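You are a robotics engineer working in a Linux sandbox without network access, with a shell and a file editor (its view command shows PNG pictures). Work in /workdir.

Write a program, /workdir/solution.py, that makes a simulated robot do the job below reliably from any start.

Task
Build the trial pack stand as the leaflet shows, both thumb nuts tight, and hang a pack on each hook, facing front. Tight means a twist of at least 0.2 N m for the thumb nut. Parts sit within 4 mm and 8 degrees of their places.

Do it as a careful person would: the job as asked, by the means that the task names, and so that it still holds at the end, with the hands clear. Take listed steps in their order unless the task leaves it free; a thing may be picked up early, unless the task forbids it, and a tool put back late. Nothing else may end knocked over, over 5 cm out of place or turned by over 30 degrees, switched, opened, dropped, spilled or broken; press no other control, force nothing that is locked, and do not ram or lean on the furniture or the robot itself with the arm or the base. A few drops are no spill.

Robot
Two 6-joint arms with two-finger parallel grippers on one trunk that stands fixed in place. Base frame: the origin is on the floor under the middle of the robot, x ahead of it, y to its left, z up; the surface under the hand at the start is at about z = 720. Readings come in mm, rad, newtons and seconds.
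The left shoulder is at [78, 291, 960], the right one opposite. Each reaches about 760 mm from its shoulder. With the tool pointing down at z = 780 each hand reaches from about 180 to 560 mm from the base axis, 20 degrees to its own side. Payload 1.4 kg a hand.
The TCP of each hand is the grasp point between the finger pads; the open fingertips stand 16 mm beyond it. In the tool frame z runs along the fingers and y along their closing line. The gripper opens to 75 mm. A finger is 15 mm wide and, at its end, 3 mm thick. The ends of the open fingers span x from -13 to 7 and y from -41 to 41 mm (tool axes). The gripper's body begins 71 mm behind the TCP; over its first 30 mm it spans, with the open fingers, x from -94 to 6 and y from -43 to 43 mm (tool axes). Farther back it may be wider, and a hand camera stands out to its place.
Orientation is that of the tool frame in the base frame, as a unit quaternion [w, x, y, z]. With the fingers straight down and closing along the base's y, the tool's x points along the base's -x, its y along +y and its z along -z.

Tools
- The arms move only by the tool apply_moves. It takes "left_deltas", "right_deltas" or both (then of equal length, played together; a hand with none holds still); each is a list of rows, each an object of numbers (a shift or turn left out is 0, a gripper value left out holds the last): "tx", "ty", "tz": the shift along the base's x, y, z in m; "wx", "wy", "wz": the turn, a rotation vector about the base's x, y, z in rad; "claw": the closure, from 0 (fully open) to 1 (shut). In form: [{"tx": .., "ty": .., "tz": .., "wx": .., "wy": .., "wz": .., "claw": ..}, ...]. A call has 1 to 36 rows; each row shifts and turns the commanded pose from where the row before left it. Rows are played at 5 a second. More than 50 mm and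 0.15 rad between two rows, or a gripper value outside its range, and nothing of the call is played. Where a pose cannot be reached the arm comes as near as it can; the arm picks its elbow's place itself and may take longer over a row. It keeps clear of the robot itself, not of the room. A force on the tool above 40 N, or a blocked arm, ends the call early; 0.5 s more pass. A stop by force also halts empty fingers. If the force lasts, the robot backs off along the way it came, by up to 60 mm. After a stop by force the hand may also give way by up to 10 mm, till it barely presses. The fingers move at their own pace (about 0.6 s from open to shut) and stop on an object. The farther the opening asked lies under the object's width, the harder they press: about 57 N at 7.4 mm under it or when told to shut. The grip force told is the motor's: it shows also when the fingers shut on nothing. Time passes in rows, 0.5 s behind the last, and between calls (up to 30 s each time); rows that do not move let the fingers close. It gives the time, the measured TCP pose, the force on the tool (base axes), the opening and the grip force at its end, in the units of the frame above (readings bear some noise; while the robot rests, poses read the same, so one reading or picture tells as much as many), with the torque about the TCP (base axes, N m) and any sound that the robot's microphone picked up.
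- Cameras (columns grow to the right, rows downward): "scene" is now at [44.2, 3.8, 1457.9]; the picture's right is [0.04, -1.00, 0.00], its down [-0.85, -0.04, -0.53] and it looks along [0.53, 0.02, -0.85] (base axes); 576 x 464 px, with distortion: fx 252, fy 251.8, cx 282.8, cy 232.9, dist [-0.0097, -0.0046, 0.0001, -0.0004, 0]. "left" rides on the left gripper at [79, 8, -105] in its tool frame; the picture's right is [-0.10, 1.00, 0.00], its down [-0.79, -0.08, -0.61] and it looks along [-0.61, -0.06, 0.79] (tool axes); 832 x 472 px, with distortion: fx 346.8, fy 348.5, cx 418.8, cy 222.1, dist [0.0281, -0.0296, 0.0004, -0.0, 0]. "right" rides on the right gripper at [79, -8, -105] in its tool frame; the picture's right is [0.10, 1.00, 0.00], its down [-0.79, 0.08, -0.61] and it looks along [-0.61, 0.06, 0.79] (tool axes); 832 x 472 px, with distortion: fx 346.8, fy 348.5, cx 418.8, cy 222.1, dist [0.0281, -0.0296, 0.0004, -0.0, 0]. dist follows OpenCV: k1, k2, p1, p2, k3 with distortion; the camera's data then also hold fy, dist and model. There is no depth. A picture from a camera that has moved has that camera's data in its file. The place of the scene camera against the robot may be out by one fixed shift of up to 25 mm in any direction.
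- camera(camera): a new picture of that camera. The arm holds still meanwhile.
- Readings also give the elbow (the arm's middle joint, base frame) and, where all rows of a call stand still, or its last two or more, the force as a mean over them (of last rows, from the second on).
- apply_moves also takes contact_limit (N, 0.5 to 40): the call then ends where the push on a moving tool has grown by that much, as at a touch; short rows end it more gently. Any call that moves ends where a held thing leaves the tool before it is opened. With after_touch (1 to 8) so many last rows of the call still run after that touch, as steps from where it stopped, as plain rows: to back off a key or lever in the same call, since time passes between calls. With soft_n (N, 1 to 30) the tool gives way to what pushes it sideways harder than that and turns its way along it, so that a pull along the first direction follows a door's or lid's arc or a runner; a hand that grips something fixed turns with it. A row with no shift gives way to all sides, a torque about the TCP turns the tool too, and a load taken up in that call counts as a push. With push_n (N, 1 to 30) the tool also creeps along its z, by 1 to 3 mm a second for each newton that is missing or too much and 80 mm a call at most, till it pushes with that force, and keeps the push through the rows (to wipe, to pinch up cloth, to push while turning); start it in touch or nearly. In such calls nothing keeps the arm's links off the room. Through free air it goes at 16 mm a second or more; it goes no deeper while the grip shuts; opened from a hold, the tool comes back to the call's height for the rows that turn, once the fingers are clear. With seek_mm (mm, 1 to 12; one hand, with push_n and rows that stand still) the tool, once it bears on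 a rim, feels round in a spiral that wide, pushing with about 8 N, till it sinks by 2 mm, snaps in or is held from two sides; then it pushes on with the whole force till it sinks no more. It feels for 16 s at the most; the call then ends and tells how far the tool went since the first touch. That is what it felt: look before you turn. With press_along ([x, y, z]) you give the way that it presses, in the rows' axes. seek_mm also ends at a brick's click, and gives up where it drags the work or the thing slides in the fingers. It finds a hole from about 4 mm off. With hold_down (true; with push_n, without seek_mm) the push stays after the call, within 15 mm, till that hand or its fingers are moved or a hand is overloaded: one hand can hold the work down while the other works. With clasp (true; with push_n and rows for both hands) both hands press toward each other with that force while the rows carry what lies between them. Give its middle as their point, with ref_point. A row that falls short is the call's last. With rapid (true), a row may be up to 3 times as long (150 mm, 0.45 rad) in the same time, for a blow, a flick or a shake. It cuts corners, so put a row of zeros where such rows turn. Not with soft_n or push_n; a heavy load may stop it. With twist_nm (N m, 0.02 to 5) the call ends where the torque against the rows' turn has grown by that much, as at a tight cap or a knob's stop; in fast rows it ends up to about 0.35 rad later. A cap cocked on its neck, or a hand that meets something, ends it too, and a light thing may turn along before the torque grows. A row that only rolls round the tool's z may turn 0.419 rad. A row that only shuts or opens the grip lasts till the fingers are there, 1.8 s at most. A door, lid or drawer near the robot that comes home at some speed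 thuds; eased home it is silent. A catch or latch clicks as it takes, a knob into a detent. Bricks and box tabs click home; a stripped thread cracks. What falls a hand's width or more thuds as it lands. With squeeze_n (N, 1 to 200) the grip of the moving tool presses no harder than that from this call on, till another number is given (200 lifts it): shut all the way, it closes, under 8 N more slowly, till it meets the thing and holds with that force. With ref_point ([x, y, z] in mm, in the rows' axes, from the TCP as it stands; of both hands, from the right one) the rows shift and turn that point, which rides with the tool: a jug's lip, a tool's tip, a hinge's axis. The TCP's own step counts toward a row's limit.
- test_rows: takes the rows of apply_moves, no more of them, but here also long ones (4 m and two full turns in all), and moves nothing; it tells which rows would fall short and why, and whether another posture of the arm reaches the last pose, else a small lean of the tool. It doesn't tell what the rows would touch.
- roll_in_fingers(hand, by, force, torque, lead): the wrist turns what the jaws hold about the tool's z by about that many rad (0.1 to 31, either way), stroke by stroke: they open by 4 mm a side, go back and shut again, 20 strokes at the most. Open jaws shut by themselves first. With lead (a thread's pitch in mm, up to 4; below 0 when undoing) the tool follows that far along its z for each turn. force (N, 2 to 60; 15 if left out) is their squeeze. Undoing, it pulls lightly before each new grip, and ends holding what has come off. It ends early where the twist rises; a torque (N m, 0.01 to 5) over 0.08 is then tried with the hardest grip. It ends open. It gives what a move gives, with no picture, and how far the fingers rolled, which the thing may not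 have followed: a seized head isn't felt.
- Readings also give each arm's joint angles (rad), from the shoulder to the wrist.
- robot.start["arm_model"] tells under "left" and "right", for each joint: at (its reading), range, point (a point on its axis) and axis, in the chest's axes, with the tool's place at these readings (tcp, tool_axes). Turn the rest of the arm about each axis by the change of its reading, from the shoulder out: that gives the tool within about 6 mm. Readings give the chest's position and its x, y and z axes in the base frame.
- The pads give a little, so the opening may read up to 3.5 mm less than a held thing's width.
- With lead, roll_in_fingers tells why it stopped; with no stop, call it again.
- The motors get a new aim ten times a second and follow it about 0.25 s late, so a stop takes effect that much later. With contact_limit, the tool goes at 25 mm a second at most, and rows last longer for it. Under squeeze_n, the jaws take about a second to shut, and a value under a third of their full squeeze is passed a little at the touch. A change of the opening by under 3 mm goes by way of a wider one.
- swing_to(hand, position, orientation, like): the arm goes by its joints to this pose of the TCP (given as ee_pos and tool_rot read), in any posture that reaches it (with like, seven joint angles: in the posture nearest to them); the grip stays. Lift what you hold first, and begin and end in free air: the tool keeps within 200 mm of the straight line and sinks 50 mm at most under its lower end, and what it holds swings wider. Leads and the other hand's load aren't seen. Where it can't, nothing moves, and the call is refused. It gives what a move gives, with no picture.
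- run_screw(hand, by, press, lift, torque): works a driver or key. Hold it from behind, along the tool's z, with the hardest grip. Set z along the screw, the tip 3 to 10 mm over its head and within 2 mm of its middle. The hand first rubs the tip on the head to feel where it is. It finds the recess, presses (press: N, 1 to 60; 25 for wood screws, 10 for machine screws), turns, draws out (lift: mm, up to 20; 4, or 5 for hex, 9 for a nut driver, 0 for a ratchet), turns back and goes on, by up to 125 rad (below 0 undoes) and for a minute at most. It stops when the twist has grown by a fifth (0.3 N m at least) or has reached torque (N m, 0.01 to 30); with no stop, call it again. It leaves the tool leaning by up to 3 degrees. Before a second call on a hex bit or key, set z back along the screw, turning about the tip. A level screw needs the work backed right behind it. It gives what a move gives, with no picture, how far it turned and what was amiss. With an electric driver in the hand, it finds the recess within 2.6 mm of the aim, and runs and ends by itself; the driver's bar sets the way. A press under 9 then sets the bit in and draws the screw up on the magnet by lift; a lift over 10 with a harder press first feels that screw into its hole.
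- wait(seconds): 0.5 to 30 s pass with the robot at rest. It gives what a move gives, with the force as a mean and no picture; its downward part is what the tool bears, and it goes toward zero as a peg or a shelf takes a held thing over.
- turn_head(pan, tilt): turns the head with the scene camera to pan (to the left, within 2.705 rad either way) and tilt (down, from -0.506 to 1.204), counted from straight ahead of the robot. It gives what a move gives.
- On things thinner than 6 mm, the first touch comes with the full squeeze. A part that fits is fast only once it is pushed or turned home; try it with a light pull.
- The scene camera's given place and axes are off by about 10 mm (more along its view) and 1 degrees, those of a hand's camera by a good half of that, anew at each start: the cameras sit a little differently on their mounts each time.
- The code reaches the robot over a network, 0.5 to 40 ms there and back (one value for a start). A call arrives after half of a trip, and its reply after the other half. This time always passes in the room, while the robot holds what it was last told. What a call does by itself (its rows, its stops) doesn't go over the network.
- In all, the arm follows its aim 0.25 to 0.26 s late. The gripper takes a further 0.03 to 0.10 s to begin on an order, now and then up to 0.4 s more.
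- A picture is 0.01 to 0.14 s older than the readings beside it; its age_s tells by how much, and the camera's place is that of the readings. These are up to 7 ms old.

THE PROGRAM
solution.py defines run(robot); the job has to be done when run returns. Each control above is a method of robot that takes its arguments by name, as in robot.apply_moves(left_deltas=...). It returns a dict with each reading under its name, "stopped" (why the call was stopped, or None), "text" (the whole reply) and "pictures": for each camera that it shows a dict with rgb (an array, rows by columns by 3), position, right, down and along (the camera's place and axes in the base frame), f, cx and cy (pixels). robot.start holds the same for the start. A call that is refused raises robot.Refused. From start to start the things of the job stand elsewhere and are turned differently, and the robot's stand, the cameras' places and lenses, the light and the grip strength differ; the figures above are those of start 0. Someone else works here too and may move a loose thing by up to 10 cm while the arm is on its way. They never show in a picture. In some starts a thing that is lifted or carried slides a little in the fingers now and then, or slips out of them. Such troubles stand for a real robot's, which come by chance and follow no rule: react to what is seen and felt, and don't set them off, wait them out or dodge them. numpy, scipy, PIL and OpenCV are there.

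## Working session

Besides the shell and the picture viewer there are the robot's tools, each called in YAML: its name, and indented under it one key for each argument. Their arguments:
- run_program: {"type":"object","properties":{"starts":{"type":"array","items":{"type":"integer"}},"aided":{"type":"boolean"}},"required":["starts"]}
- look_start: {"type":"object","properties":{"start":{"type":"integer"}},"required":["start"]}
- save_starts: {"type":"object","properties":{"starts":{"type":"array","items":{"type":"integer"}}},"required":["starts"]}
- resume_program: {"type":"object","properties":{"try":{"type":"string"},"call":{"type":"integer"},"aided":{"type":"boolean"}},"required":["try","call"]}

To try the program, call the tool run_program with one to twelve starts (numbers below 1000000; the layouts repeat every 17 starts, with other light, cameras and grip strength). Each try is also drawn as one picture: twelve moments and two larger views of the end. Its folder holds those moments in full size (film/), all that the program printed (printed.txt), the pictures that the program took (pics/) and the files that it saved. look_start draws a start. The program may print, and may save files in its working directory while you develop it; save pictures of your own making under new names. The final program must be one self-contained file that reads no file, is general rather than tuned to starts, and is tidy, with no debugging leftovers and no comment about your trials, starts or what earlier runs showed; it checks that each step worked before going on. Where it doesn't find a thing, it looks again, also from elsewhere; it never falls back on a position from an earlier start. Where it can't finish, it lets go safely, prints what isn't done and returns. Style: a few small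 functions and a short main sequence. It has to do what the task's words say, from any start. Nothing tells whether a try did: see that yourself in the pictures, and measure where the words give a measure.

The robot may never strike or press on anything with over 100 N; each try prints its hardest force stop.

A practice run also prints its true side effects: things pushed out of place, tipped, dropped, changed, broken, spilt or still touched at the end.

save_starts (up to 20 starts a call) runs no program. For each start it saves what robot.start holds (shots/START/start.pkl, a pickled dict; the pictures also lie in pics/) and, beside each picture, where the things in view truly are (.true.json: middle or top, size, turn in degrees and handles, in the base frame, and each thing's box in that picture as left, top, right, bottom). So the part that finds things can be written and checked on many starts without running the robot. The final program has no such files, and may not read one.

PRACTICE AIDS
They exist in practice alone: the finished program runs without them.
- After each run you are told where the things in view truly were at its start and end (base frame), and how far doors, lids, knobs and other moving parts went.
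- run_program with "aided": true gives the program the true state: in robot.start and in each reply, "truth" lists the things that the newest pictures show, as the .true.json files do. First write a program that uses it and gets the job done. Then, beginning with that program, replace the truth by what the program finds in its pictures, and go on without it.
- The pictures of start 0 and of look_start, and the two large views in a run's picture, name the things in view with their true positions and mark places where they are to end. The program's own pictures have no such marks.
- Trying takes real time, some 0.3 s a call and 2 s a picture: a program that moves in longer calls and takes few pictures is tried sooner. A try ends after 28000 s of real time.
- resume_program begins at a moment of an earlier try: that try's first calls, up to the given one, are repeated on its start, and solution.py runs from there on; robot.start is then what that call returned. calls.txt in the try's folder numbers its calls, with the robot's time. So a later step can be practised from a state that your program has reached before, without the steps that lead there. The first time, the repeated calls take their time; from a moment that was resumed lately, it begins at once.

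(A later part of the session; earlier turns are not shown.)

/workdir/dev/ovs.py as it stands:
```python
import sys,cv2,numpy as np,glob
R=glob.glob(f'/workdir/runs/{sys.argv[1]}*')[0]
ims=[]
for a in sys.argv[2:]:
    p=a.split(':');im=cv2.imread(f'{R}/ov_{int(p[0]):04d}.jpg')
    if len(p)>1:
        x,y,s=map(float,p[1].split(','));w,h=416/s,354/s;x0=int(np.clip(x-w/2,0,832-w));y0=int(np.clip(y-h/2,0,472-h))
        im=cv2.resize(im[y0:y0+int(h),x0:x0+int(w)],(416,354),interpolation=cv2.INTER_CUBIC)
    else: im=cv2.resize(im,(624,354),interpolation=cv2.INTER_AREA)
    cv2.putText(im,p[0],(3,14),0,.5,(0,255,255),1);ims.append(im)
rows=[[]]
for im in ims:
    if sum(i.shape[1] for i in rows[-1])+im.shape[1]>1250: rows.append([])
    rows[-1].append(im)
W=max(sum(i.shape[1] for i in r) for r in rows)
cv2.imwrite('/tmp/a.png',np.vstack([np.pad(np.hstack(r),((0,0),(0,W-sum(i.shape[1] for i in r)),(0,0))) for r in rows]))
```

run_program:
  starts: [75,78,69,81,77,79]
  aided: true

```text
start 75: the program ran to its end; ended at 1493 s after 1041 calls; force stops 0; side effects: none; picture: runs/058_start75/film.png
truly, at the start (base frame, mm): stand base middle [420.0, 123.0, 739.0], turned 80.0 degrees; stand post middle [471.0, -107.0, 809.0], turned -66.0 degrees; stand post middle [504.0, -179.0, 809.0], turned -66.0 degrees; crossbar middle [274.0, 142.0, 731.0], turned -81.0 degrees; display hook middle [347.0, -83.0, 727.0], turned -141.0 degrees; vitamin d pack middle [391.0, 462.0, 767.0], turned -15.0 degrees; display hook middle [402.0, -182.0, 755.0], turned -66.0 degrees; probiotic pack middle [196.0, 243.0, 767.0], turned -45.0 degrees; display hook middle [424.0, -229.0, 755.0], turned -66.0 degrees; melatonin pack middle [426.0, 312.0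, 767.0], turned -94.0 degrees; thumb nut middle [205.0, 139.0, 728.0], turned -4.0 degrees; thumb nut middle [249.0, -34.0, 728.0], turned -143.0 degrees; parts holder middle [433.0, -168.0, 742.0], turned -66.0 degrees; biotin bottle middle [255.0, -340.0, 758.0], turned -105.0 degrees; ginkgo bottle middle [355.0, -340.0, 761.0], turned -90.0 degrees; magnesium bottle middle [225.0, -425.0, 764.0], turned -80.0 degrees
truly, at the end (base frame, mm): stand base middle [402.0, 105.0, 739.0], turned -107.0 degrees; stand post middle [467.0, 213.0, 807.0], turned -19.0 degrees; stand post middle [395.0, -21.0, 807.0], turned -19.0 degrees; crossbar middle [431.0, 96.0, 869.0], turned -107.0 degrees; display hook middle [426.0, 177.0, 868.0], turned -107.0 degrees; vitamin d pack middle [425.0, 178.0, 825.0], turned -109.0 degrees; display hook middle [403.0, 104.0, 868.0], turned -107.0 degrees; probiotic pack middle [400.0, 106.0, 825.0], turned -107.0 degrees; display hook middle [381.0, 33.0, 868.0], turned -107.0 degrees; melatonin pack middle [380.0, 33.0, 825.0], turned -107.0 degrees; thumb nut middle [467.0, 213.0, 886.0], turned 128.0 degrees; thumb nut middle [395.0, -21.0, 886.0], turned -118.0 degrees; magnesium bottle middle [225.0, -425.0, 764.0], turned -80.0 degrees; brown carton left bottom flap middle [245.0, -580.0, 728.0], turned to 0.0 degrees (shut 90.0, open 0.0); turmeric bottle middle [315.0, -425.0, 763.0], turned -65.0 degrees; brown carton front bottom flap middle [241.0, -610.0, 722.0], turned to 0.0 degrees (shut 90.0, open 0.0)
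truly, parts that move: brown carton left bottom flap turns from 90 (shut) to 0 (open) degrees: 0 at the start, 0 to 0 on the way, 0 at the end; brown carton front bottom flap turns from 90 (shut) to 0 (open) degrees: 0 at the start, 0 to 0 on the way, 0 at the end
The first nut is tight: it bears 0.39 N m.
The second nut is tight: it bears 0.36 N m.
Setback: there is no way to take the first hook to its place.
Not done: third hook.
calls 1041 time 1739

start 78: the program ran to its end; ended at 1306 s after 799 calls; force stops 1, the hardest at 41 N; side effects: none; picture: runs/058_start78/film.png
truly, at the start (base frame, mm): stand base middle [446.0, 56.0, 739.0], turned 76.0 degrees; stand post middle [389.0, -181.0, 809.0], turned -104.0 degrees; stand post middle [370.0, -259.0, 809.0], turned -104.0 degrees; crossbar middle [268.0, 68.0, 731.0], turned -89.0 degrees; display hook middle [301.0, -147.0, 755.0], turned -104.0 degrees; vitamin d pack middle [352.0, 393.0, 767.0], turned -40.0 degrees; display hook middle [289.0, -197.0, 755.0], turned -104.0 degrees; probiotic pack middle [184.0, 240.0, 767.0], turned -118.0 degrees; display hook middle [276.0, -248.0, 755.0], turned -104.0 degrees; melatonin pack middle [433.0, 268.0, 767.0], turned -106.0 degrees; thumb nut middle [318.0, 160.0, 728.0], turned -170.0 degrees; thumb nut middle [197.0, -55.0, 728.0], turned 65.0 degrees; parts holder middle [322.0, -205.0, 742.0], turned -104.0 degrees; ginkgo bottle middle [355.0, -390.0, 761.0], turned -90.0 degrees; biotin bottle middle [255.0, -390.0, 758.0], turned -105.0 degrees; leaflet middle [678.0, 64.0, 853.0], turned -89.0 degrees
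truly, at the end (base frame, mm): stand base middle [395.0, 41.0, 739.0], turned -89.0 degrees; stand post middle [424.0, 163.0, 807.0], turned 178.0 degrees; stand post middle [426.0, -80.0, 807.0], turned -89.0 degrees; crossbar middle [425.0, 42.0, 869.0], turned -90.0 degrees; display hook middle [272.0, 54.0, 730.0], turned -53.0 degrees; vitamin d pack middle [352.0, 393.0, 767.0], turned -40.0 degrees; display hook middle [464.0, -239.0, 730.0], turned -114.0 degrees; probiotic pack middle [286.0, 156.0, 767.0], turned -16.0 degrees; display hook middle [457.0, -155.0, 730.0], turned -146.0 degrees; melatonin pack middle [499.0, 339.0, 767.0], turned -42.0 degrees; thumb nut middle [424.0, 163.0, 886.0], turned 154.0 degrees; thumb nut middle [199.0, -126.0, 728.0], turned 64.0 degrees; magnesium bottle middle [225.0, -475.0, 764.0], turned -80.0 degrees; biotin bottle middle [255.0, -390.0, 758.0], turned -105.0 degrees; turmeric bottle middle [315.0, -475.0, 763.0], turned -65.0 degrees; brown carton left bottom flap middle [245.0, -630.0, 728.0], turned to 0.0 degrees (shut 90.0, open 0.0)
truly, parts that move: brown carton left bottom flap turns from 90 (shut) to 0 (open) degrees: 0 at the start, 0 to 0 on the way, 0 at the end
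The first nut is tight: it bears 0.36 N m.
Setback: there is no way to take the second nut to its place.
Setback: there is no way to take the second nut to its place.
Setback: there is no way to take the second nut to its place.
Setback: there is no way to take the second nut to its place.
Setback: there is no way to take the second nut to its place.
Setback: there is no way to take the second nut to its place.
Setback: there is no way to take the second nut to its place.
Not done: second nut, first hook, second hook, third hook, orange pack, green pack, blue pack.
calls 799 time 1468

start 69: the program ran to its end; ended at 1291 s after 896 calls; force stops 0; side effects: none; picture: runs/058_start69/film.png
truly, at the start (base frame, mm): stand base middle [441.0, 55.0, 739.0], turned -96.0 degrees; stand post middle [397.0, -159.0, 809.0], turned -81.0 degrees; stand post middle [409.0, -238.0, 809.0], turned -81.0 degrees; crossbar middle [321.0, 71.0, 731.0], turned -85.0 degrees; display hook middle [302.0, -161.0, 755.0], turned -81.0 degrees; vitamin d pack middle [367.0, 353.0, 767.0], turned -5.0 degrees; display hook middle [310.0, -213.0, 755.0], turned -81.0 degrees; probiotic pack middle [234.0, 228.0, 767.0], turned 134.0 degrees; display hook middle [318.0, -264.0, 755.0], turned -81.0 degrees; melatonin pack middle [387.0, 253.0, 767.0], turned -55.0 degrees; thumb nut middle [209.0, 96.0, 728.0], turned 34.0 degrees; thumb nut middle [207.0, -23.0, 728.0], turned -116.0 degrees; parts holder middle [344.0, -208.0, 742.0], turned -81.0 degrees; ginkgo bottle middle [355.0, -390.0, 761.0], turned -90.0 degrees; biotin bottle middle [255.0, -390.0, 758.0], turned -105.0 degrees; turmeric bottle middle [315.0, -475.0, 763.0], turned -65.0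 degrees
truly, at the end (base frame, mm): stand base middle [405.0, 45.0, 739.0], turned -96.0 degrees; stand post middle [447.0, 163.0, 807.0], turned -8.0 degrees; stand post middle [422.0, -79.0, 807.0], turned -98.0 degrees; crossbar middle [435.0, 42.0, 869.0], turned -96.0 degrees; display hook middle [414.0, 117.0, 868.0], turned -96.0 degrees; vitamin d pack middle [412.0, 117.0, 825.0], turned -96.0 degrees; display hook middle [406.0, 45.0, 868.0], turned -96.0 degrees; probiotic pack middle [234.0, 228.0, 767.0], turned 134.0 degrees; display hook middle [399.0, -30.0, 868.0], turned -96.0 degrees; melatonin pack middle [387.0, 253.0, 767.0], turned -55.0 degrees; thumb nut middle [447.0, 163.0, 886.0], turned -44.0 degrees; thumb nut middle [422.0, -79.0, 886.0], turned 50.0 degrees; magnesium bottle middle [225.0, -475.0, 764.0], turned -80.0 degrees; biotin bottle middle [255.0, -390.0, 758.0], turned -105.0 degrees; turmeric bottle middle [315.0, -475.0, 763.0], turned -65.0 degrees; brown carton left bottom flap middle [245.0, -630.0, 728.0], turned to 0.0 degrees (shut 90.0, open 0.0)
truly, parts that move: brown carton left bottom flap turns from 90 (shut) to 0 (open) degrees: 0 at the start, 0 to 0 on the way, 0 at the end
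The first nut is tight: it bears 0.38 N m.
The second nut is tight: it bears 0.41 N m.
Setback: the green pack is not where it was.
Setback: the green pack is not where it was.
Setback: the green pack is not where it was.
Setback: the green pack is not where it was.
Setback: the green pack is not where it was.
Setback: the green pack is not where it was.
Setback: the green pack is not where it was.
Not done: green pack, blue pack.
calls 896 time 1525

start 81: the program ran to its end; ended at 1339 s after 909 calls; force stops 0; side effects: none; picture: runs/058_start81/film.png
truly, at the start (base frame, mm): stand base middle [553.0, 88.0, 739.0], turned -114.0 degrees; stand post middle [651.0, -196.0, 809.0], turned -104.0 degrees; stand post middle [632.0, -274.0, 809.0], turned -104.0 degrees; crossbar middle [397.0, 107.0, 731.0], turned -92.0 degrees; display hook middle [563.0, -163.0, 755.0], turned -104.0 degrees; vitamin d pack middle [507.0, 368.0, 767.0], turned -83.0 degrees; display hook middle [551.0, -213.0, 755.0], turned -104.0 degrees; probiotic pack middle [305.0, 268.0, 767.0], turned -114.0 degrees; display hook middle [538.0, -264.0, 755.0], turned -104.0 degrees; melatonin pack middle [354.0, 247.0, 767.0], turned -79.0 degrees; thumb nut middle [306.0, 36.0, 728.0], turned 60.0 degrees; thumb nut middle [297.0, -110.0, 728.0], turned 154.0 degrees; magnesium bottle middle [325.0, -475.0, 764.0], turned -80.0 degrees; biotin bottle middle [355.0, -390.0, 758.0], turned -105.0 degrees; turmeric bottle middle [415.0, -475.0, 763.0], turned -65.0 degrees; ginkgo bottle middle [455.0, -390.0, 761.0], turned -90.0 degrees
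truly, at the end (base frame, mm): stand base middle [411.0, 9.0, 739.0], turned -90.0 degrees; stand post middle [441.0, 130.0, 807.0], turned -2.0 degrees; stand post middle [441.0, -113.0, 807.0], turned -92.0 degrees; crossbar middle [441.0, 9.0, 869.0], turned -90.0 degrees; display hook middle [413.0, 84.0, 867.0], turned -90.0 degrees; vitamin d pack middle [412.0, 84.0, 825.0], turned -90.0 degrees; display hook middle [413.0, 10.0, 867.0], turned -90.0 degrees; probiotic pack middle [408.0, 10.0, 825.0], turned -91.0 degrees; display hook middle [412.0, -64.0, 867.0], turned -90.0 degrees; melatonin pack middle [411.0, -64.0, 825.0], turned -91.0 degrees; thumb nut middle [441.0, 130.0, 886.0], turned -136.0 degrees; thumb nut middle [440.0, -113.0, 886.0], turned 163.0 degrees; magnesium bottle middle [325.0, -475.0, 764.0], turned -80.0 degrees; biotin bottle middle [355.0, -390.0, 758.0], turned -105.0 degrees; brown carton left bottom flap middle [345.0, -630.0, 728.0], turned to 0.0 degrees (shut 90.0, open 0.0); turmeric bottle middle [415.0, -475.0, 763.0], turned -65.0 degrees
truly, parts that move: brown carton left bottom flap turns from 90 (shut) to 0 (open) degrees: 0 at the start, 0 to 0 on the way, 0 at the end
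The first nut is tight: it bears 0.35 N m.
The second nut is tight: it bears 0.40 N m.
The stand is built and the packs hang on it.
calls 909 time 1560

start 77: the program ran to its end; ended at 1420 s after 998 calls; force stops 0; side effects: none; picture: runs/058_start77/film.png
truly, at the start (base frame, mm): stand base middle [544.0, 116.0, 739.0], turned -102.0 degrees; stand post middle [522.0, -89.0, 809.0], turned -79.0 degrees; stand post middle [537.0, -168.0, 809.0], turned -79.0 degrees; crossbar middle [315.0, 39.0, 731.0], turned -81.0 degrees; display hook middle [395.0, -65.0, 731.0], turned 40.0 degrees; vitamin d pack middle [263.0, 409.0, 767.0], turned -119.0 degrees; display hook middle [437.0, -146.0, 755.0], turned -79.0 degrees; probiotic pack middle [305.0, 240.0, 767.0], turned -90.0 degrees; display hook middle [447.0, -197.0, 755.0], turned -79.0 degrees; melatonin pack middle [373.0, 319.0, 767.0], turned 48.0 degrees; thumb nut middle [240.0, 327.0, 728.0], turned -22.0 degrees; thumb nut middle [243.0, 115.0, 728.0], turned 99.0 degrees; turmeric bottle middle [365.0, -425.0, 763.0], turned -65.0 degrees; magnesium bottle middle [275.0, -425.0, 764.0], turned -80.0 degrees; cranberry bottle middle [455.0, -425.0, 762.0], turned -98.0 degrees; ginkgo bottle middle [405.0, -340.0, 761.0], turned -90.0 degrees
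truly, at the end (base frame, mm): stand base middle [406.0, 93.0, 739.0], turned -106.0 degrees; stand post middle [469.0, 201.0, 807.0], turned -18.0 degrees; stand post middle [400.0, -32.0, 807.0], turned -19.0 degrees; crossbar middle [435.0, 84.0, 869.0], turned -106.0 degrees; display hook middle [428.0, 164.0, 868.0], turned -106.0 degrees; vitamin d pack middle [426.0, 164.0, 825.0], turned -107.0 degrees; display hook middle [407.0, 94.0, 868.0], turned -106.0 degrees; probiotic pack middle [406.0, 94.0, 825.0], turned -107.0 degrees; display hook middle [387.0, 23.0, 868.0], turned -106.0 degrees; melatonin pack middle [386.0, 23.0, 825.0], turned -107.0 degrees; thumb nut middle [469.0, 201.0, 886.0], turned 129.0 degrees; thumb nut middle [400.0, -32.0, 886.0], turned 135.0 degrees; magnesium bottle middle [275.0, -425.0, 764.0], turned -80.0 degrees; brown carton left bottom flap middle [295.0, -580.0, 728.0], turned to 0.0 degrees (shut 90.0, open 0.0); brown carton front bottom flap middle [291.0, -610.0, 722.0], turned to 0.0 degrees (shut 90.0, open 0.0); biotin bottle middle [305.0, -340.0, 758.0], turned -105.0 degrees
truly, parts that move: brown carton left bottom flap turns from 90 (shut) to 0 (open) degrees: 0 at the start, 0 to 0 on the way, 0 at the end; brown carton front bottom flap turns from 90 (shut) to 0 (open) degrees: 0 at the start, 0 to 0 on the way, 0 at the end
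The first nut is tight: it bears 0.39 N m.
The second nut is tight: it bears 0.39 N m.
The stand is built and the packs hang on it.
calls 998 time 1620

start 79: the program ran to its end; ended at 1532 s after 1059 calls; force stops 0; side effects: none; picture: runs/058_start79/film.png
truly, at the start (base frame, mm): stand base middle [473.0, 30.0, 739.0], turned 64.0 degrees; stand post middle [495.0, -220.0, 809.0], turned -72.0 degrees; stand post middle [519.0, -296.0, 809.0], turned -72.0 degrees; crossbar middle [320.0, -11.0, 731.0], turned -90.0 degrees; display hook middle [402.0, -237.0, 755.0], turned -72.0 degrees; vitamin d pack middle [356.0, 326.0, 767.0], turned -63.0 degrees; display hook middle [403.0, -287.0, 740.0], turned -99.0 degrees; probiotic pack middle [360.0, 228.0, 767.0], turned -125.0 degrees; display hook middle [434.0, -336.0, 755.0], turned -72.0 degrees; melatonin pack middle [522.0, 237.0, 767.0], turned 101.0 degrees; thumb nut middle [249.0, 3.0, 728.0], turned 21.0 degrees; thumb nut middle [238.0, -62.0, 728.0], turned -125.0 degrees; magnesium bottle middle [275.0, -525.0, 764.0], turned -80.0 degrees; biotin bottle middle [305.0, -440.0, 758.0], turned -105.0 degrees; turmeric bottle middle [365.0, -525.0, 763.0], turned -65.0 degrees; ginkgo bottle middle [405.0, -440.0, 761.0], turned -90.0 degrees
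truly, at the end (base frame, mm): stand base middle [404.0, -22.0, 739.0], turned -86.0 degrees; stand post middle [425.0, 102.0, 807.0], turned -87.0 degrees; stand post middle [443.0, -141.0, 807.0], turned -87.0 degrees; crossbar middle [434.0, -19.0, 869.0], turned -86.0 degrees; display hook middle [400.0, 53.0, 868.0], turned -86.0 degrees; vitamin d pack middle [399.0, 53.0, 825.0], turned -86.0 degrees; display hook middle [406.0, -20.0, 868.0], turned -86.0 degrees; probiotic pack middle [406.0, -20.0, 825.0], turned -86.0 degrees; display hook middle [411.0, -94.0, 868.0], turned -86.0 degrees; melatonin pack middle [411.0, -94.0, 825.0], turned -86.0 degrees; thumb nut middle [425.0, 102.0, 886.0], turned 26.0 degrees; thumb nut middle [443.0, -141.0, 886.0], turned -113.0 degrees; magnesium bottle middle [275.0, -525.0, 764.0], turned -80.0 degrees; biotin bottle middle [305.0, -440.0, 758.0], turned -105.0 degrees; turmeric bottle middle [365.0, -525.0, 763.0], turned -65.0 degrees; brown carton left bottom flap middle [295.0, -680.0, 728.0], turned to 0.0 degrees (shut 90.0, open 0.0)
truly, parts that move: brown carton left bottom flap turns from 90 (shut) to 0 (open) degrees: 0 at the start, 0 to 0 on the way, 0 at the end
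Setback: the base is not where it was.
The first nut is tight: it bears 0.36 N m.
The second nut is tight: it bears 0.40 N m.
The stand is built and the packs hang on it.
calls 1059 time 1736
```

```bash
cd /workdir/dev; ./lg 058_start69 "fit green pack" 170 | head -70; echo; ./lg 058_start75 "REL third hook" 170 | grep "REL\|thih\| on \|FACING" | cut -c1-140 | tail -40
```

```text
#829 fit green pack
#829 fetch green pack
#829 plan green pack [-45. 4.8 6.7] 
#829 grasp green pack left grip(p-20 w48 b0)
#829 travel left [250.6 244. 828.4] 
 #832 left basb:80 grep:0 orap:90 lefp:75 blup:80 sup86
 !! grasp the green pack is not where it was
==== checkpoint setback call 833
#833 recover
==== checkpoint green pack call 833
#833 fit green pack
#833 examine base
#833 travel left [340. 61. 876.5] 
 #836 left holh:84 basb:84 blup:93 orap:94 barb:79 sech:86 lefp:73 rigp:- firn:64 thih:60 sup72
 ray az -17 el -53 d 278
#836 examine green pack
#836 travel left [247.4 251.1 853.6] 
 #839 left basb:87 grep:81 orap:90 rigp:75 thih:75 sech:69 sup88
 ray az -123 el -52 d 211
#839 fetch green pack
#839 plan green pack [-44.9 4.9 6.8] 
#839 grasp green pack left grip(p-20 w48 b0)
#839 travel left [250.6 244. 828.4] 
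 #842 left basb:80 grep:0 orap:91 lefp:75 blup:67 sup88
 !! grasp the green pack is not where it was
==== checkpoint setback call 843
#843 recover
==== checkpoint green pack call 843
#843 fit green pack
#843 examine base
#843 travel left [337.7 43.9 876.5] 
 #846 left basb:85 holh:85 blup:92 orap:90 barb:78 rigp:79 sech:83 lefp:89 sup77
 ray az -2 el -53 d 278
#846 examine green pack
#846 travel left [247.4 251.1 853.6] 
 #849 left basb:88 grep:82 orap:91 rigp:76 thih:77 sech:69 sup88
 ray az -124 el -53 d 212
#849 fetch green pack
#849 plan green pack [-44.9 4.9 6.8] 
#849 grasp green pack left grip(p-20 w48 b0)
#849 travel left [250.6 244. 828.4] 
 #852 left basb:80 grep:0 orap:91 lefp:79 blup:68 sup85
 !! grasp the green pack is not where it was
==== checkpoint setback call 853
#853 recover
==== checkpoint green pack call 853
#853 fit green pack
#853 examine base
#853 travel left [340. 60.9 876.5] 
 #856 left holh:84 basb:84 blup:92 orap:93 barb:78 sech:87 lefp:74 rigp:92 firn:71 thih:65 sup70
 ray az -17 el -53 d 278
#856 examine green pack
#856 travel left [246.7 274.4 843.9] 
 #859 left basb:81 orap:83 grep:89 blup:82 firh:71 barb:82 sech:83 lefp:70 sup74
 ray az -107 el -37 d 212
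#859 fetch green pack
#859 plan green pack [-44.9 5. 6.8] 
#859 grasp green pack left grip(p-20 w48 b0)
#859 travel left [250.6 244. 828.4] 
 #863 left basb:82 grep:0 orap:91 lefp:78 blup:68 sup90
 !! grasp the green pack is not where it was
==== checkpoint setback call 864
#864 recover
==== checkpoint green pack call 864
#864 fit green pack
#864 examine base
#864 travel left [328.8 118.6 927.8] 
 #867 left basb:89 holh:83 orap:84 barb:80 sech:84 rigp:75 thih:83 lefp:84 firn:81 firh:81 secn:86 sup87
 ray az -47 el -53 d 342
#867 examine green pack

REL third hook [ 0.8 0.1 0.9 0.7 -1.2 -0.1] sd [1.2 0.2 0.7 0.9 1.2 0.8]
 #918 left basb:83 holh:89 orap:73 rigp:80 thih:71 barb:88 secn:81 lefp:- sup79
 #921 left basb:82 orap:73 rigp:71 thih:78 barb:87 lefp:79 secn:76 sech:84 sup72
 #924 left basb:79 orap:73 rigp:72 thih:83 barb:84 lefp:71 secn:82 sech:83 sup68
 #927 left basb:80 orap:71 rigp:76 thih:82 barb:85 lefp:67 secn:76 sech:73 sup74
 #930 left basb:79 orap:68 rigp:67 thih:81 barb:84 lefp:73 secn:79 sech:81 firh:90 sup73
 #934 left basb:78 orap:66 rigp:66 barb:70 thih:87 lefp:77 sech:72 secn:76 firh:74 sup76
 #937 left holh:84 orap:87 basb:76 barb:80 lefp:67 rigp:71 thih:68 firh:75 secn:76 sech:63 firn:82 sup72
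REL orange pack [-0.1 0.9 0.1 1.1 0.2 -1.5] sd [1.2 1.5 0.5 0.7 0.8 1.1]
 #985 left basb:77 orap:83 grep:71 rigp:80 barb:81 lefp:75 firn:85 firh:78 sech:74 thih:75 secn:82 sup70
 #988 left basb:76 orap:79 grep:70 rigp:80 barb:76 lefp:70 firn:84 sech:73 firh:82 thih:73 secn:83 sup70
 #993 left orap:78 basb:73 grep:71 rigp:78 barb:76 lefp:88 firn:76 firh:76 thih:75 secn:75 sech:79 sup70
 #997 left orap:74 basb:69 grep:67 rigp:68 lefp:83 thih:80 barb:86 firn:76 firh:71 secn:76 sech:76 sup68
 #1000 left holh:79 orap:85 grep:84 basb:69 barb:80 rigp:78 sech:74 lefp:81 firn:87 firh:84 thih:80 secn:82 blup:- sup65
REL green pack [-0.1 0.3 0.2 1.5 0.1 -0.3] sd [1.1 1.2 0.5 0.6 0.7 0.9]
 #1029 left grep:79 basb:78 orap:70 blup:73 rigp:68 firh:80 barb:75 sech:73 firn:77 thih:70 sup72
 #1033 left grep:76 basb:75 blup:72 orap:71 rigp:84 barb:67 firh:76 thih:85 sech:71 sup68
 #1036 left holh:84 orap:77 grep:87 blup:86 basb:68 barb:79 rigp:76 firh:70 thih:86 firn:75 sech:72 secn:83 sup63
REL blue pack [-0.2 -0.3 -0.2 0.3 0.1 -0.1] sd [1. 1. 0.5 0.7 0.7 1.1]
 #1039 left holh:81 blup:86 orap:83 grep:90 barb:72 basb:77 sech:82 lefp:79 secn:88 firn:84 rigp:82 thih:82 firh:74 sup74
FACING {'base': 0.0, 'holder': 0.0, 'bar': 0.0, 'first nut': np.float64(1.0), 'second nut': np.float64(1.0), 'orange pack': np.float64(1.0),
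 bar on base [431.1 96. 869.8] -107.9 tilt 0.3 True
 first nut on left post [468.6 212.4 885.8] -110.9 tilt 0.2 True
 second nut on right post [393.8 -22.2 885.9] -112.9 tilt 0.3 True
 orange pack on first hook [425.8 177.1 825.5] -108.9 tilt 2.0 True
 green pack on second hook [400.3 104.7 825.5] -107.6 tilt 1.7 True
 blue pack on third hook [379.7 31.6 825.3] -108.1 tilt 1.6 True
 left post on base [467.6 211.4 806.3] -111.3 tilt 0.8 True
 right post on base [393.3 -21.8 806.7] -113.0 tilt 0.6 True
 first hook on bar [427.1 176.2 867.6] -107.6 tilt 1.1 True
 second hook on bar [403.4 103.1 867. ] -107.5 tilt 0.9 True
 third hook on bar [381.1 31.5 867.8] -107.7 tilt 1.3 True
```

```bash
cd /workdir/dev; cat src/i_plan.py; ./lg 058_start78 "set_base" 170 | grep -v "^ #\|travel\|step\|GLANCE\|WATCH\|ray az\|sink\|check_load" | head -90
```

```text
# ---------------------------------------------------------------- planning

HOP, STANDOFF = 6.0, 65.0
NUT_LEVEL, ROD_ROOM, SOCKET_REACH, TRAIL = 918.0, 362.0, 560.0, 260.0
SHOULDERS = np.array([60 + 300j, 60 - 300j])
NUT_HANDS = dict(zip(NUTS, SIDE))

# One move of a part: where it is to lie, the pose to let it go in, and whether that is the end of its way.
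Hop = namedtuple('Hop', 'hand grip place landing last')


def vacancy(things):
    """A map of how far each place is from the footprints of some things."""
    mask = np.ones(GRID.shape[:2], np.uint8)
    for shape, pose in things:
        cv2.fillConvexPoly(mask, cv2.convexHull(cells(apply(pose, shape.corners))[:, ::-1].copy()), 0)
    return depth_in(mask)


def cheapest_way(leave, arrive, goals, direct):
    """The costs of leaving and of arriving hold a row for the start, some for goals and the rest for places between,
    and a column for each grip. Gives the total and the hops as (from, grip, to)."""
    rows = np.arange(len(leave))
    onward, layers, ways = np.where((rows > 0) & (rows <= goals), 0, np.inf), [], []
    for hops in range(4):
        reached = arrive + onward[:, None]
        totals = leave + reached.min(0)
        layers.insert(0, (totals.argmin(1), reached.argmin(0)))
        place, way = 0, []
        for grips, ends in layers:
            way.append((place, grips[place], ends[grips[place]]))
            place = way[-1][2]
        ways += [(totals[0].min(), way)] if direct or hops else []
        if ways and ways[-1][0] < HOP * (hops + 1):
            break
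        onward = np.where(rows > goals, totals.min(1) + HOP, np.inf)
    return min(ways, key=lambda entry: entry[0])


def trail(places, side, goals):
    """The places that the base passes when one socket is drawn straight to a point: it follows like a trailer."""
    arm = complex(side * SOCKET_X, SOCKET_Y)
    lever = np.exp(1j * places[:, 2:] * DEG) * arm
    socket = places[:, :1] + 1j * places[:, 1:2] + lever
    pull = (goals[:, None] - socket) * np.linspace(0, 1, 11)[1:] + 1e-6
    askew = np.angle(lever / pull)
    swing = 2 * np.arctan(np.tan(askew / 2) * np.exp(-abs(pull) / TRAIL)) - askew
    centre = socket + pull - lever * np.exp(1j * swing)
    return np.stack([centre.real, centre.imag, places[:, 2:] + swing / DEG], -1)


def carried(places, points):
    """Where points of the base are at some places; points are complex numbers."""
    return places[..., :1] + 1j * places[..., 1:2] + np.exp(1j * places[..., 2:] * DEG) * points


class Planner(Eyes):
    """Chooses hands, grips, places to put things aside and the way of the base."""

    def resting_places(self, name, keep_clear, count=240):
        """Free places for a part, each with the pose to let it go in. A part that is upright stays so."""
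        kind = KINDS[name]
        manners = [(kind.rests[0], EYE)]
        if self.pose(name)[2, 2] < 0.7:
            manners, count = list(product(kind.rests[:1] * 3 + kind.rests[1:5], kind.leans)), 2 * count
        free = np.minimum(self.floor + 5, vacancy(self.obstacles(name, *SIDE) + keep_clear))
        spots = CHANCE.permutation(GRID[(free > 25) & (GRID[..., 0] < 580) & (np.abs(GRID[..., 1] - 80) < 400)])
        places = ((shift(*spot) @ rz(CHANCE.uniform(0, 360)) @ rest, lean)
                  for spot, (rest, lean) in islice(zip(cycle(spots), cycle(manners)), 22 * count))
        roomy = ((place, kind.leaning(place, lean)) for place, lean in places
                 if on_map(free, apply(place, kind.shape.dots)).min() > 20)
        return list(islice(roomy, count))

    def exposure(self, name, place):
        """A cost for leaving a part near the table's edge."""
        return max(0, 130 - on_map(self.inland, apply(place, KINDS[name].shape.corners)).min()) / 50

    def grip_costs(self, grips, places, entry=shift(0, 0, 45), standoff=STANDOFF):
        """For each place the cost of each grip with the left hand, then with the right."""
        tools = places[:, None] @ np.array([grip.pose for grip in grips])
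        lowest = np.transpose([(gripper_shape(grip.width).corners @ tools[:, index, 2, :3].T).min(0) for index, grip in enumerate(grips)])
        costs = np.where(lowest + tools[..., 2, 3] > TABLE + 1, [grip.cost / 2 for grip in grips], np.inf)
        stages = (tools, tools @ shift(0, 0, -standoff), entry @ tools)
        return np.hstack([costs + np.max([self.strain(hand, stage) for stage in stages], 0) for hand in SIDE])

    def tightness(self, name, hand, grip, place, obstacles, backs=(0, 20, 40, STANDOFF)):
        """A cost that grows as the open hand or its arm comes near other things on the way to a grip."""
        bodies, own = [(gripper_shape(round(grip.opening)), EYE)], KINDS[name].shape
        room = 9
        for back in backs:
            tool = place @ grip.pose @ shift(0, 0, -back)
            room = min(room, self.arm_room(hand, self.angles_for(hand, tool), obstacles) - 5)
            room = self.clearance(bodies, tool, obstacles, room, table=False)
            if room < 1.5 or gap(bodies[0][0], tool, own, place, 2) < 1.5:
                return np.inf
        return (9 - room) / 3

    def hardship(self, name, obstacles):
        """The cost of the easiest grip on a part among some things."""
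        grips, place, least = KINDS[name].grips, self.pose(name), np.inf
        for cost, (hand, grip) in zip(self.grip_costs(grips, place[None])[0], product(SIDE, grips)):
            if cost < least:
                least = min(least, cost + self.tightness(name, hand, grip, place, obstacles))
        return least

    def plan(self, name, goals, entry, keep_clear=None):
        """The first hop of the cheapest way for a part to one of its goals, which it enters from the pose entry.
        With keep_clear the part is only put aside."""
        grips, obstacles = KINDS[name].grips, self.obstacles(name, *SIDE)
        places = np.swapaxes([(pose, pose) for pose in (self.pose(name), *goals)] + self.resting_places(name, keep_clear or [], 240 + 120 * min(3, self.setbacks)), 0, 1)
        costs = np.array([self.grip_costs(grips, poses) for poses in places]) + self.whims(2 * len(grips))
        costs[1] += [[self.exposure(name, place) + (not np.allclose(place, landing))] for place, landing in zip(*places)]
        costs[1, 1:len(goals) + 1] = self.grip_costs(grips, np.array(goals), entry, 25) + [
            0 if grip.fits and NUT_HANDS.get(name, hand) == hand else np.inf for hand, grip in product(SIDE, grips)]
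        checked = np.zeros(costs.shape, bool)
        if self.frames[name].parent in SIDE:
            nearest = min(grips, key=lambda grip: size(untwist(self.frames[name].local @ grip.pose)))
            costs[0, 0] = [0 if grip is nearest and self.held(hand) == name else np.inf for hand, grip in product(SIDE, grips)]
            checked[0, 0] = True
        for _ in range(1500):
            total, way = cheapest_way(*costs, len(goals), keep_clear is None)
            fresh = [entry_ for start, column, end in way for entry_ in ((0, start, column), (1, end, column)) if not checked[entry_]]
            if total == np.inf:
                break
            arriving, row, column = fresh[0] if fresh else (1, way[0][2], way[0][1])
            hand, grip, place = list(SIDE)[column // len(grips)], grips[column % len(grips)], places[arriving, row]
            if not fresh:
                return Hop(hand, grip, *places[:, row], row <= len(goals))
            if row == 0 or row > len(goals):
                costs[fresh[0]] += self.tightness(name, hand, grip, place, obstacles + (keep_clear or []) * bool(row))
            elif keep_clear is None:
                costs[fresh[0]] += (self.tightness(name, hand, grip, place, obstacles)
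                                    + self.tightness(name, hand, grip, entry @ place, obstacles, (0, 35)))
            checked[fresh[0]] = True
            costs += 0.02 * ~checked
        raise Hemmed(name)

    def nut_reach(self, hand):
        """How far from its shoulder a hand can point straight down at a nut."""
        reaches = np.arange(380, 421, 4.0)
        tools = np.array([aimed_at((60 + reach, 300 * SIDE[hand], NUT_LEVEL), 0, 0) for reach in reaches])
        return reaches[leeway(self.joints(hand).reading_for(tools)) > 0.08].max(initial=380)

    def awkwardness(self, places):
        """How badly the base, at each place (x, y, yaw), stands for turning its nuts and for hanging its packs."""
        studs = carried(places, np.array([-1, 1]) * SOCKET_X + 1j * SOCKET_Y)
        tips = carried(places, np.array([-1, 1]) * HOOK_PITCH + 1j * (SOCKET_Y + ROD_TIP[1]))
        beyond = abs(studs - SHOULDERS) - [self.nut_reach(hand) for hand in SIDE]
        faults = np.maximum(0, beyond / 12) ** 2 + np.maximum(0, (ROD_ROOM - tips.real) / 15) ** 2
        return (((places[..., 2] + 270) % 360 - 180) / 25) ** 2 + faults.sum(-1)

    def base_way(self):
        """Strokes, each a socket's side and places (x, y, yaw), that drag the base to where the job is within reach."""
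        start, riders = flat(self.pose('base')), self.family('base') + self.family('holder')
        fixed = np.min([self.room, self.floor + 20, self.inland + 15, vacancy([(HOLDER.shape, self.pose('holder'))])], 0)
        rim = BASE.shape.dots[BASE.shape.dots[:, 2] == FEET][::3, :2] @ [1, 1j]
        room_now = on_map(fixed, apply(self.pose('base'), np.c_[rim.real, rim.imag, 0 * rim.real])).min()
        loose = {name: apply(self.pose(name), KINDS[name].shape.dots[::len(KINDS[name].shape.dots) // 8])[:, :2] @ [1, 1j]
                 for name in self.parts if name not in riders}

        def ways(sides, plans):
            strokes = [np.broadcast_to(start, (len(plans), 1, 3))]
            for side, goals in zip(sides, (plans @ [1, 1j]).T):
                strokes.append(trail(strokes[-1][:, -1], side, goals))
            return np.stack(strokes[1:], 1)

        def costs(sides, way):
            points = carried(way, rim)
            room = on_map(fixed, np.stack([points.real, points.imag], -1)).min(3)
            cost = (np.maximum(0, 22 - room) ** 2).mean((1, 2)) / 25 + (np.maximum(0, 25 - room[:, -1, -1]) / 10) ** 2
            cost += (np.maximum(0, min(12, room_now) - room.min((1, 2))) / 5) ** 2
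            sockets = carried(way, (sides * SOCKET_X + 1j * SOCKET_Y)[:, None, None])
            lengths = abs(sockets[:, :, -1, 0] - sockets[:, :, 0, 0])
            strain = np.maximum(0, np.maximum(abs(sockets - SHOULDERS).min(3) - SOCKET_REACH, 260 - sockets[..., 0].real))
            cost += (0.5 + lengths / 400 + (strain.max(2) / 40) ** 2).sum(1)
            for name, dots in loose.items():
                local = (dots - carried(way, 0)) * np.exp(-1j * way[..., 2:] * DEG)
                apart = np.maximum(abs(local.real) - 140, abs(local.imag) - 60).min((1, 2, 3))
                cost += np.clip((28 - apart) / 10, 0, 1) * (3 if name in HOOKS else 0.8)
            return cost + self.awkwardness(way[:, -1, -1])

        found = []
        for count, first, _ in product((1, 2, 3, 4, 5), (-1, 1), range(3)):
            sides = first * (-1) ** np.arange(count)
            mean = np.c_[np.full(count, 440.0), 30 - sides * SOCKET_X]
            deviation = np.where(np.arange(count) < count - 2, 140.0, 50)[:, None]
            for size_ in [400] + [80] * 4 * count:
                plans = CHANCE.normal(mean, deviation, (size_, count, 2))
                elite = plans[np.argsort(costs(sides, ways(sides, plans)))[:10]]
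                mean, deviation = elite.mean(0), 0.3 * deviation + 0.7 * elite.std(0)
            way = ways(sides, elite[:1])
            found.append((costs(sides, way)[0] + self.whims(1)[0] / 2, list(zip(sides, way[0]))))
        for _, strokes in sorted(found, key=lambda entry: entry[0]):
            with suppress(Setback):
                for begin, (side, way) in zip([start] + [way[-1] for _, way in strokes], strokes):
                    self.socket_grip(side, begin, way, loose)
                return strokes
        raise Setback('there is no way for the base')

    def socket_grip(self, side, start, way, cleared=()):
        """The hand and the grip on a socket that drag the base farthest along a way, and the number of places."""
        grips = [grip for grip in BASE.grips if grip.pose[0, 3] * side > 0]
        places = np.array([on_table(place) for place in (start, *way)])
        obstacles, best = self.obstacles('base', *SIDE, *cleared), (-9, None, None, 0)
        costs = self.grip_costs(grips, places) + self.whims(2 * len(grips))
        reaches = np.cumprod(costs < np.inf, 0).sum(0) - 1
        merits = 2 * reaches - np.where(np.arange(len(places))[:, None] <= reaches, costs, 0).max(0)
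        for column in np.argsort(-merits):
            hand, grip, merit = list(SIDE)[column // len(grips)], grips[column % len(grips)], merits[column]
            if merit <= best[0]:
                break
            merit -= self.tightness('base', hand, grip, places[0], obstacles + self.riders('base'))
            bodies, count = [(gripper_shape(round(grip.opening)), EYE)], 0
            for tool in places[1:reaches[column] + 1] @ grip.pose if merit > best[0] else ():
                if self.clearance(bodies, tool, obstacles, self.arm_room(hand, self.angles_for(hand, tool), obstacles), False) < 8:
                    break
                count += 1
            if count and merit - 2 * (reaches[column] - count) > best[0]:
                best = (merit - 2 * (reaches[column] - count), hand, grip, count)
        if not best[3]:
            raise Setback('the base cannot be gripped')
        return best[1:]

    def riders(self, name):
        return [(KINDS[part].shape, self.pose(part)) for part in self.family(name)[1:]]


==== checkpoint set_base call 82
#82 set_base
#82 base_way
#82 put_aside bar
#82 plan bar [0. 0. 0.] 
#82 grasp bar left grip(p10 w6 b7)
#104 plan bar [0. 0. 0.] 
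#104 set_down left [515. 355. 720.] [515. 355. 720.]
#110 let_go left grip(p10 w6 b7)
#113 put_aside first nut
#113 plan first nut [0. 0. 0.] 
#113 grasp first nut left grip(p0 w27 b9)
#127 plan first nut [0. 0. 0.] 
#127 set_down left [345. 285. 720.] [345. 285. 720.]
#136 let_go left grip(p0 w27 b9)
#139 put_aside blue pack
#139 plan blue pack [0. 0. 0.] 
#139 grasp blue pack left grip(p30 w48 b0)
#158 plan blue pack [0. 0. 0.] 
#158 set_down left [275. -80. 720.] [275. -80. 720.]
#164 let_go left grip(p30 w48 b0)
#167 drag_base 
#167 grasp base left grip(p0 w21.2 b5)
#194 let_go left grip(p0 w21.2 b5)
#196 examine base
#199 base_way
#199 drag_base 
#199 grasp base left grip(p40 w21.2 b5)
#225 let_go left grip(p40 w21.2 b5)
#227 examine base
#232 drag_base 
#232 grasp base left grip(p0 w21.2 b5)
#259 let_go left grip(p0 w21.2 b5)
#261 examine base
#264 drag_base 
#264 grasp base left grip(p40 w21.2 b5)
#290 let_go left grip(p40 w21.2 b5)
#292 examine base
==== checkpoint clear_stand call 295
#295 clear_stand
#295 put_aside green pack
#295 plan green pack [0. 0. 0.] 
#295 grasp green pack left grip(p-40 w48 b0)
#311 plan green pack [0. 0. 0.] 
#311 set_down left [285. 160. 720.] [285. 160. 720.]
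#319 let_go left grip(p-40 w48 b0)
==== checkpoint left post call 322
#322 fit left post
#322 fetch left post
#322 plan left post [ 0. -0.1 42. ] 
#322 grasp left post left grip(p50 w14 b0)
#341 plan left post [ 0. -0.1 42. ] 
#341 present left
#344 engage left 
#344 watch left 
#374 release left 
#374 let_go left grip(p50 w14 b0)
 TRUE left post [424.0, 163.0, 807.0] -179.0 0 err [-0.9 0.9 -3. ] -90.2
REL left post [-0. 0.1 -2.3 0.1 -0.1 -0.5] sd [0.4 0.4 0.6 0.3 0.3 1.1]
==== checkpoint right post call 378
#378 fit right post
#378 fetch right post
#378 plan right post [ 0.2 0. 42. ] 
#378 grasp right post right grip(p10 w14 b0)
#395 plan right post [ 0.2 0. 42. ] 
#395 present right
#398 engage right 
#398 watch right 
#424 release right 
#424 let_go right grip(p10 w14 b0)
 TRUE right post [426.0, -81.0, 807.0] -90.0 0 err [-1.6 0.6 -0.6] -89.7
REL right post [ 0.1 -0. 0.3 0.2 -0.2 -0.1] sd [0.4 0.4 0.6 0.3 0.3 1. ]
==== checkpoint bar call 428
#428 fit bar
#428 fetch bar
#428 plan bar [ 0.2 -0. 42. ] 
#428 grasp bar left grip(p10 w6 b7)
#443 plan bar [ 0.2 -0. 42. ] 
#443 present left
#446 engage left 
#446 watch left 
#467 engage left 
#467 watch left 
#484 release left 
#484 let_go left grip(p10 w6 b7)
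 TRUE bar [425.0, 41.0, 869.0] -89.0 0 err [-0.8 0.4 0. ] -89.9
REL bar [ 0.2 0.1 0.4 0.9 -0.2 -0.2] sd [0.5 0.5 0.5 0.6 0.3 0.2]
==== checkpoint first nut call 488
#488 fit first nut
#488 start_nut first nut
```

```bash
cd /workdir/dev; ./lg 058_start78 "fit second nut" 170 | grep -v "travel\|step\|GLANCE\|WATCH\|ray az\|sink\|check_load" | head -70; ./lg 058_start78 | grep -n "secn\|second nut" | head -20; tail -16 /workdir/runs/058_start78/log.txt; grep -n "force" /workdir/runs/058_start78/log.txt | cut -c1-300; python3 ovs.py 058_start69 832 839
```

```text
#620 fit second nut
#620 start_nut second nut
#620 fetch second nut
#620 plan second nut [ 0.1 0.2 18. ] 
 !! plan there is no way to take the second nut to its place
==== checkpoint setback call 620
#620 recover
==== checkpoint second nut call 620
#620 fit second nut
#620 examine base
 #623 left basb:87 holh:87 grep:88 barb:77 rigp:85 lefp:88 firh:87 sup80
#623 examine second nut
 #628 right basb:95 barb:76 blup:76 lefp:71 rigp:70 secn:0 holh:80 firh:76 sup86
 #631 right basb:84 blup:76 holh:83 grep:93 thih:82 lefp:74 secn:0 sech:90 sup77
#631 locate second nut
 #634 right basb:93 blup:75 grep:81 barb:85 lefp:73 holh:73 firn:84 rigp:77 firh:93 sup86
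#634 spot second nut 
 -> True
 #637 right blup:76 grep:92 holh:81 secn:93 thih:87 sech:89 basb:- firh:87
 #640 right basb:87 blup:85 barb:89 holh:78 firh:83 sech:83 secn:89 rigp:77 thih:82 sup67
 #645 left holh:81 blup:89 basb:79 rigp:55 sech:80 firh:82 secn:92 barb:76 sup81
 RESOLVE second nut 3 True 0.256 [ 195.7 -124.5 727.9] [-0. 0. 10.]
 TRUE second nut [199.0, -126.0, 728.0] 64.0 0 err [-3.3 1.5 -0.1] -0.3
#645 start_nut second nut
#645 fetch second nut
#645 plan second nut [ 0.2 0.1 18. ] 
 !! plan there is no way to take the second nut to its place
==== checkpoint setback call 645
#645 recover
#645 make_room second nut
#645 put_aside first hook 
#645 plan first hook [0. 0. 0.] 
#645 grasp first hook right grip(p10 w12.6 b12)
 #650 right basb:91 holh:81 blup:80 sech:65 firh:64 rigp:74 secn:92 sup88
 #653 right basb:87 holh:77 blup:80 firh:64 sech:66 secn:90 rigp:66 sup81
 #665 right holh:80 basb:87 blup:87 sech:62 firh:80 rigp:75 secn:91 sup84
#665 plan first hook [0. 0. 0.] 
#665 set_down right [291.6 71.5 742.6] [291.6 71.5 742.6]
 #668 right orap:79 basb:85 grep:81 firh:76 lefp:61 blup:67 sup74
#672 let_go right grip(p10 w12.6 b12)
 #675 right orap:80 basb:86 grep:84 firh:74 lefp:63 blup:83 sup77
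==== checkpoint second nut call 675
#675 fit second nut
#675 start_nut second nut
#675 fetch second nut
#675 plan second nut [ 0.2 0.1 18. ] 
 !! plan there is no way to take the second nut to its place
==== checkpoint setback call 675
#675 recover
#675 make_room second nut
#675 put_aside second hook 
#675 plan second hook [0. 0. 0.] 
#675 grasp second hook right grip(p0 w12.6 b11)
 #678 right holh:81 basb:91 thih:62 sech:59 secn:91 blup:91 sup86
 #682 right holh:79 basb:89 sech:69 thih:63 secn:90 sup82
 #694 right holh:78 basb:85 thih:68 sech:79 blup:80 secn:91 rigp:- sup83
#694 plan second hook [0. 0. 0.] 
#694 set_down right [ 484.7 -251.3 742.6] [ 484.7 -251.3 742.6]
 #697 right holh:85 basb:87 blup:70 sech:78 sup82
#702 let_go right grip(p0 w12.6 b11)
 #705 right holh:83 basb:89 blup:75 sech:70 thih:97 sup86
==== checkpoint second nut call 705
#705 fit second nut
#705 start_nut second nut
#705 fetch second nut
#705 plan second nut [ 0.2 0.1 18. ] 
 !! plan there is no way to take the second nut to its place
==== checkpoint setback call 705
#705 recover
#705 make_room second nut
14:#8 spot second nut
41:#25 locate second nut
43:#28 spot second nut 
46: #31 right barb:81 basb:86 firn:88 secn:87 holh:- sup51
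49: #34 right barb:78 basb:81 holh:87 grep:37 thih:83 firn:90 secn:66 rigp:78 sech:91 sup80
53: #39 left holh:83 lefp:63 rigp:60 barb:83 firh:85 sech:84 basb:62 thih:80 secn:0 sup70
55: RESOLVE second nut 3 True 0.099 [197.2 -54.3 727.4] [ 0. -0. 10.]
56: TRUE second nut [199.0, -126.0, 728.0] 64.0 0 err [-1.8 71.7 -0.6] 0.6
124: #104 left basb:79 barb:79 secn:0 holh:- sup85
159: #161 left holh:84 blup:78 lefp:66 rigp:58 firh:75 sech:79 secn:0 thih:89
161: #167 left holh:85 blup:89 lefp:65 firh:79 basb:54 rigp:69 secn:0 thih:77 sech:91 sup64
168: #186 left basb:70 blup:86 holh:74 firh:85 secn:0 rigp:68 sech:91 thih:- sup48
169: #188 left basb:72 blup:83 holh:89 secn:0 thih:75 sup43
170: #190 left holh:87 basb:68 secn:0 sup41
171: #192 left secn:0 basb:60 sup48
172: #194 left secn:23 basb:42 sup47
194: #232 right basb:88 blup:77 secn:0 sup79
200: #237 left holh:85 basb:73 blup:85 thih:79 sech:86 rigp:83 secn:0 firh:68 firn:86 sup55
201: #241 left blup:84 basb:70 holh:89 thih:80 secn:0 rigp:76 firh:74 sech:89 sup68
202: #249 left basb:67 blup:85 holh:90 secn:0 firh:73 thih:80 sup67
1459s #796 travel left [ 135.2  506.7 1000. ]
    #798 apply l n36 [-100.9  577.6  150.8   17.4   18.7  190.9]  [160.8, 516.5, 999.6] F [0.3, 3.8, 2.7] w 74.5 Tz -0.08 0.1 
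    #799 apply l n2 [-32.3   3.3   0.4   0.2   1.1  11.8]  [127.9, 518.5, 1000.4] F [2.2, 4.1, 2.1] w 74.5 Tz 0.03 0.1 
  base         on table      [393.6  41.3 738.1] -89.7 tilt 0.4 False
  holder       on table      [ 317.8 -205.3  742.7] -104.2 tilt 0.3 True
  bar          on base       [424.6  42.6 868.9] -89.7 tilt 0.8 True
  first nut    on left post  [423.6 164.1 885.4] -91.7 tilt 0.8 True
  second nut   on table      [ 195.6 -125.   727.8] 0.1 tilt 0.0 False
  orange pack  on table      [353.2 394.7 766.8] -40.6 tilt 0.1 True
  green pack   on table      [284.9 157.6 766.9] -16.9 tilt 0.2 True
  blue pack    on table      [500.5 339.3 767. ] -42.4 tilt 0.0 True
  left post    on base       [423.2 163.7 806.6] -91.7 tilt 0.7 True
  right post   on base       [425.  -80.2 805.8] -91.3 tilt 0.4 True
  first hook   on table      [270.5  55.2 729.5] -52.8 tilt 7.0 True
  second hook  on table      [ 460.1 -241.5  729.3] -111.1 tilt 7.1 True
  third hook   on table      [ 454.4 -155.6  729.3] -147.2 tilt 7.0 True
312:    #195 apply l n2 [0. 0. 0. 0. 0. 0.] {'squeeze_n': 200} [277.6, 130.8, 744.2] F [0.9, -0.5, 21.2] w 28.3 Tz -0.02 0.0 stopped in row 1 (left hand): the force on the tool passed its limit at 41 N (the readings are from after the stop); the commanded pose is now the measured one
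```

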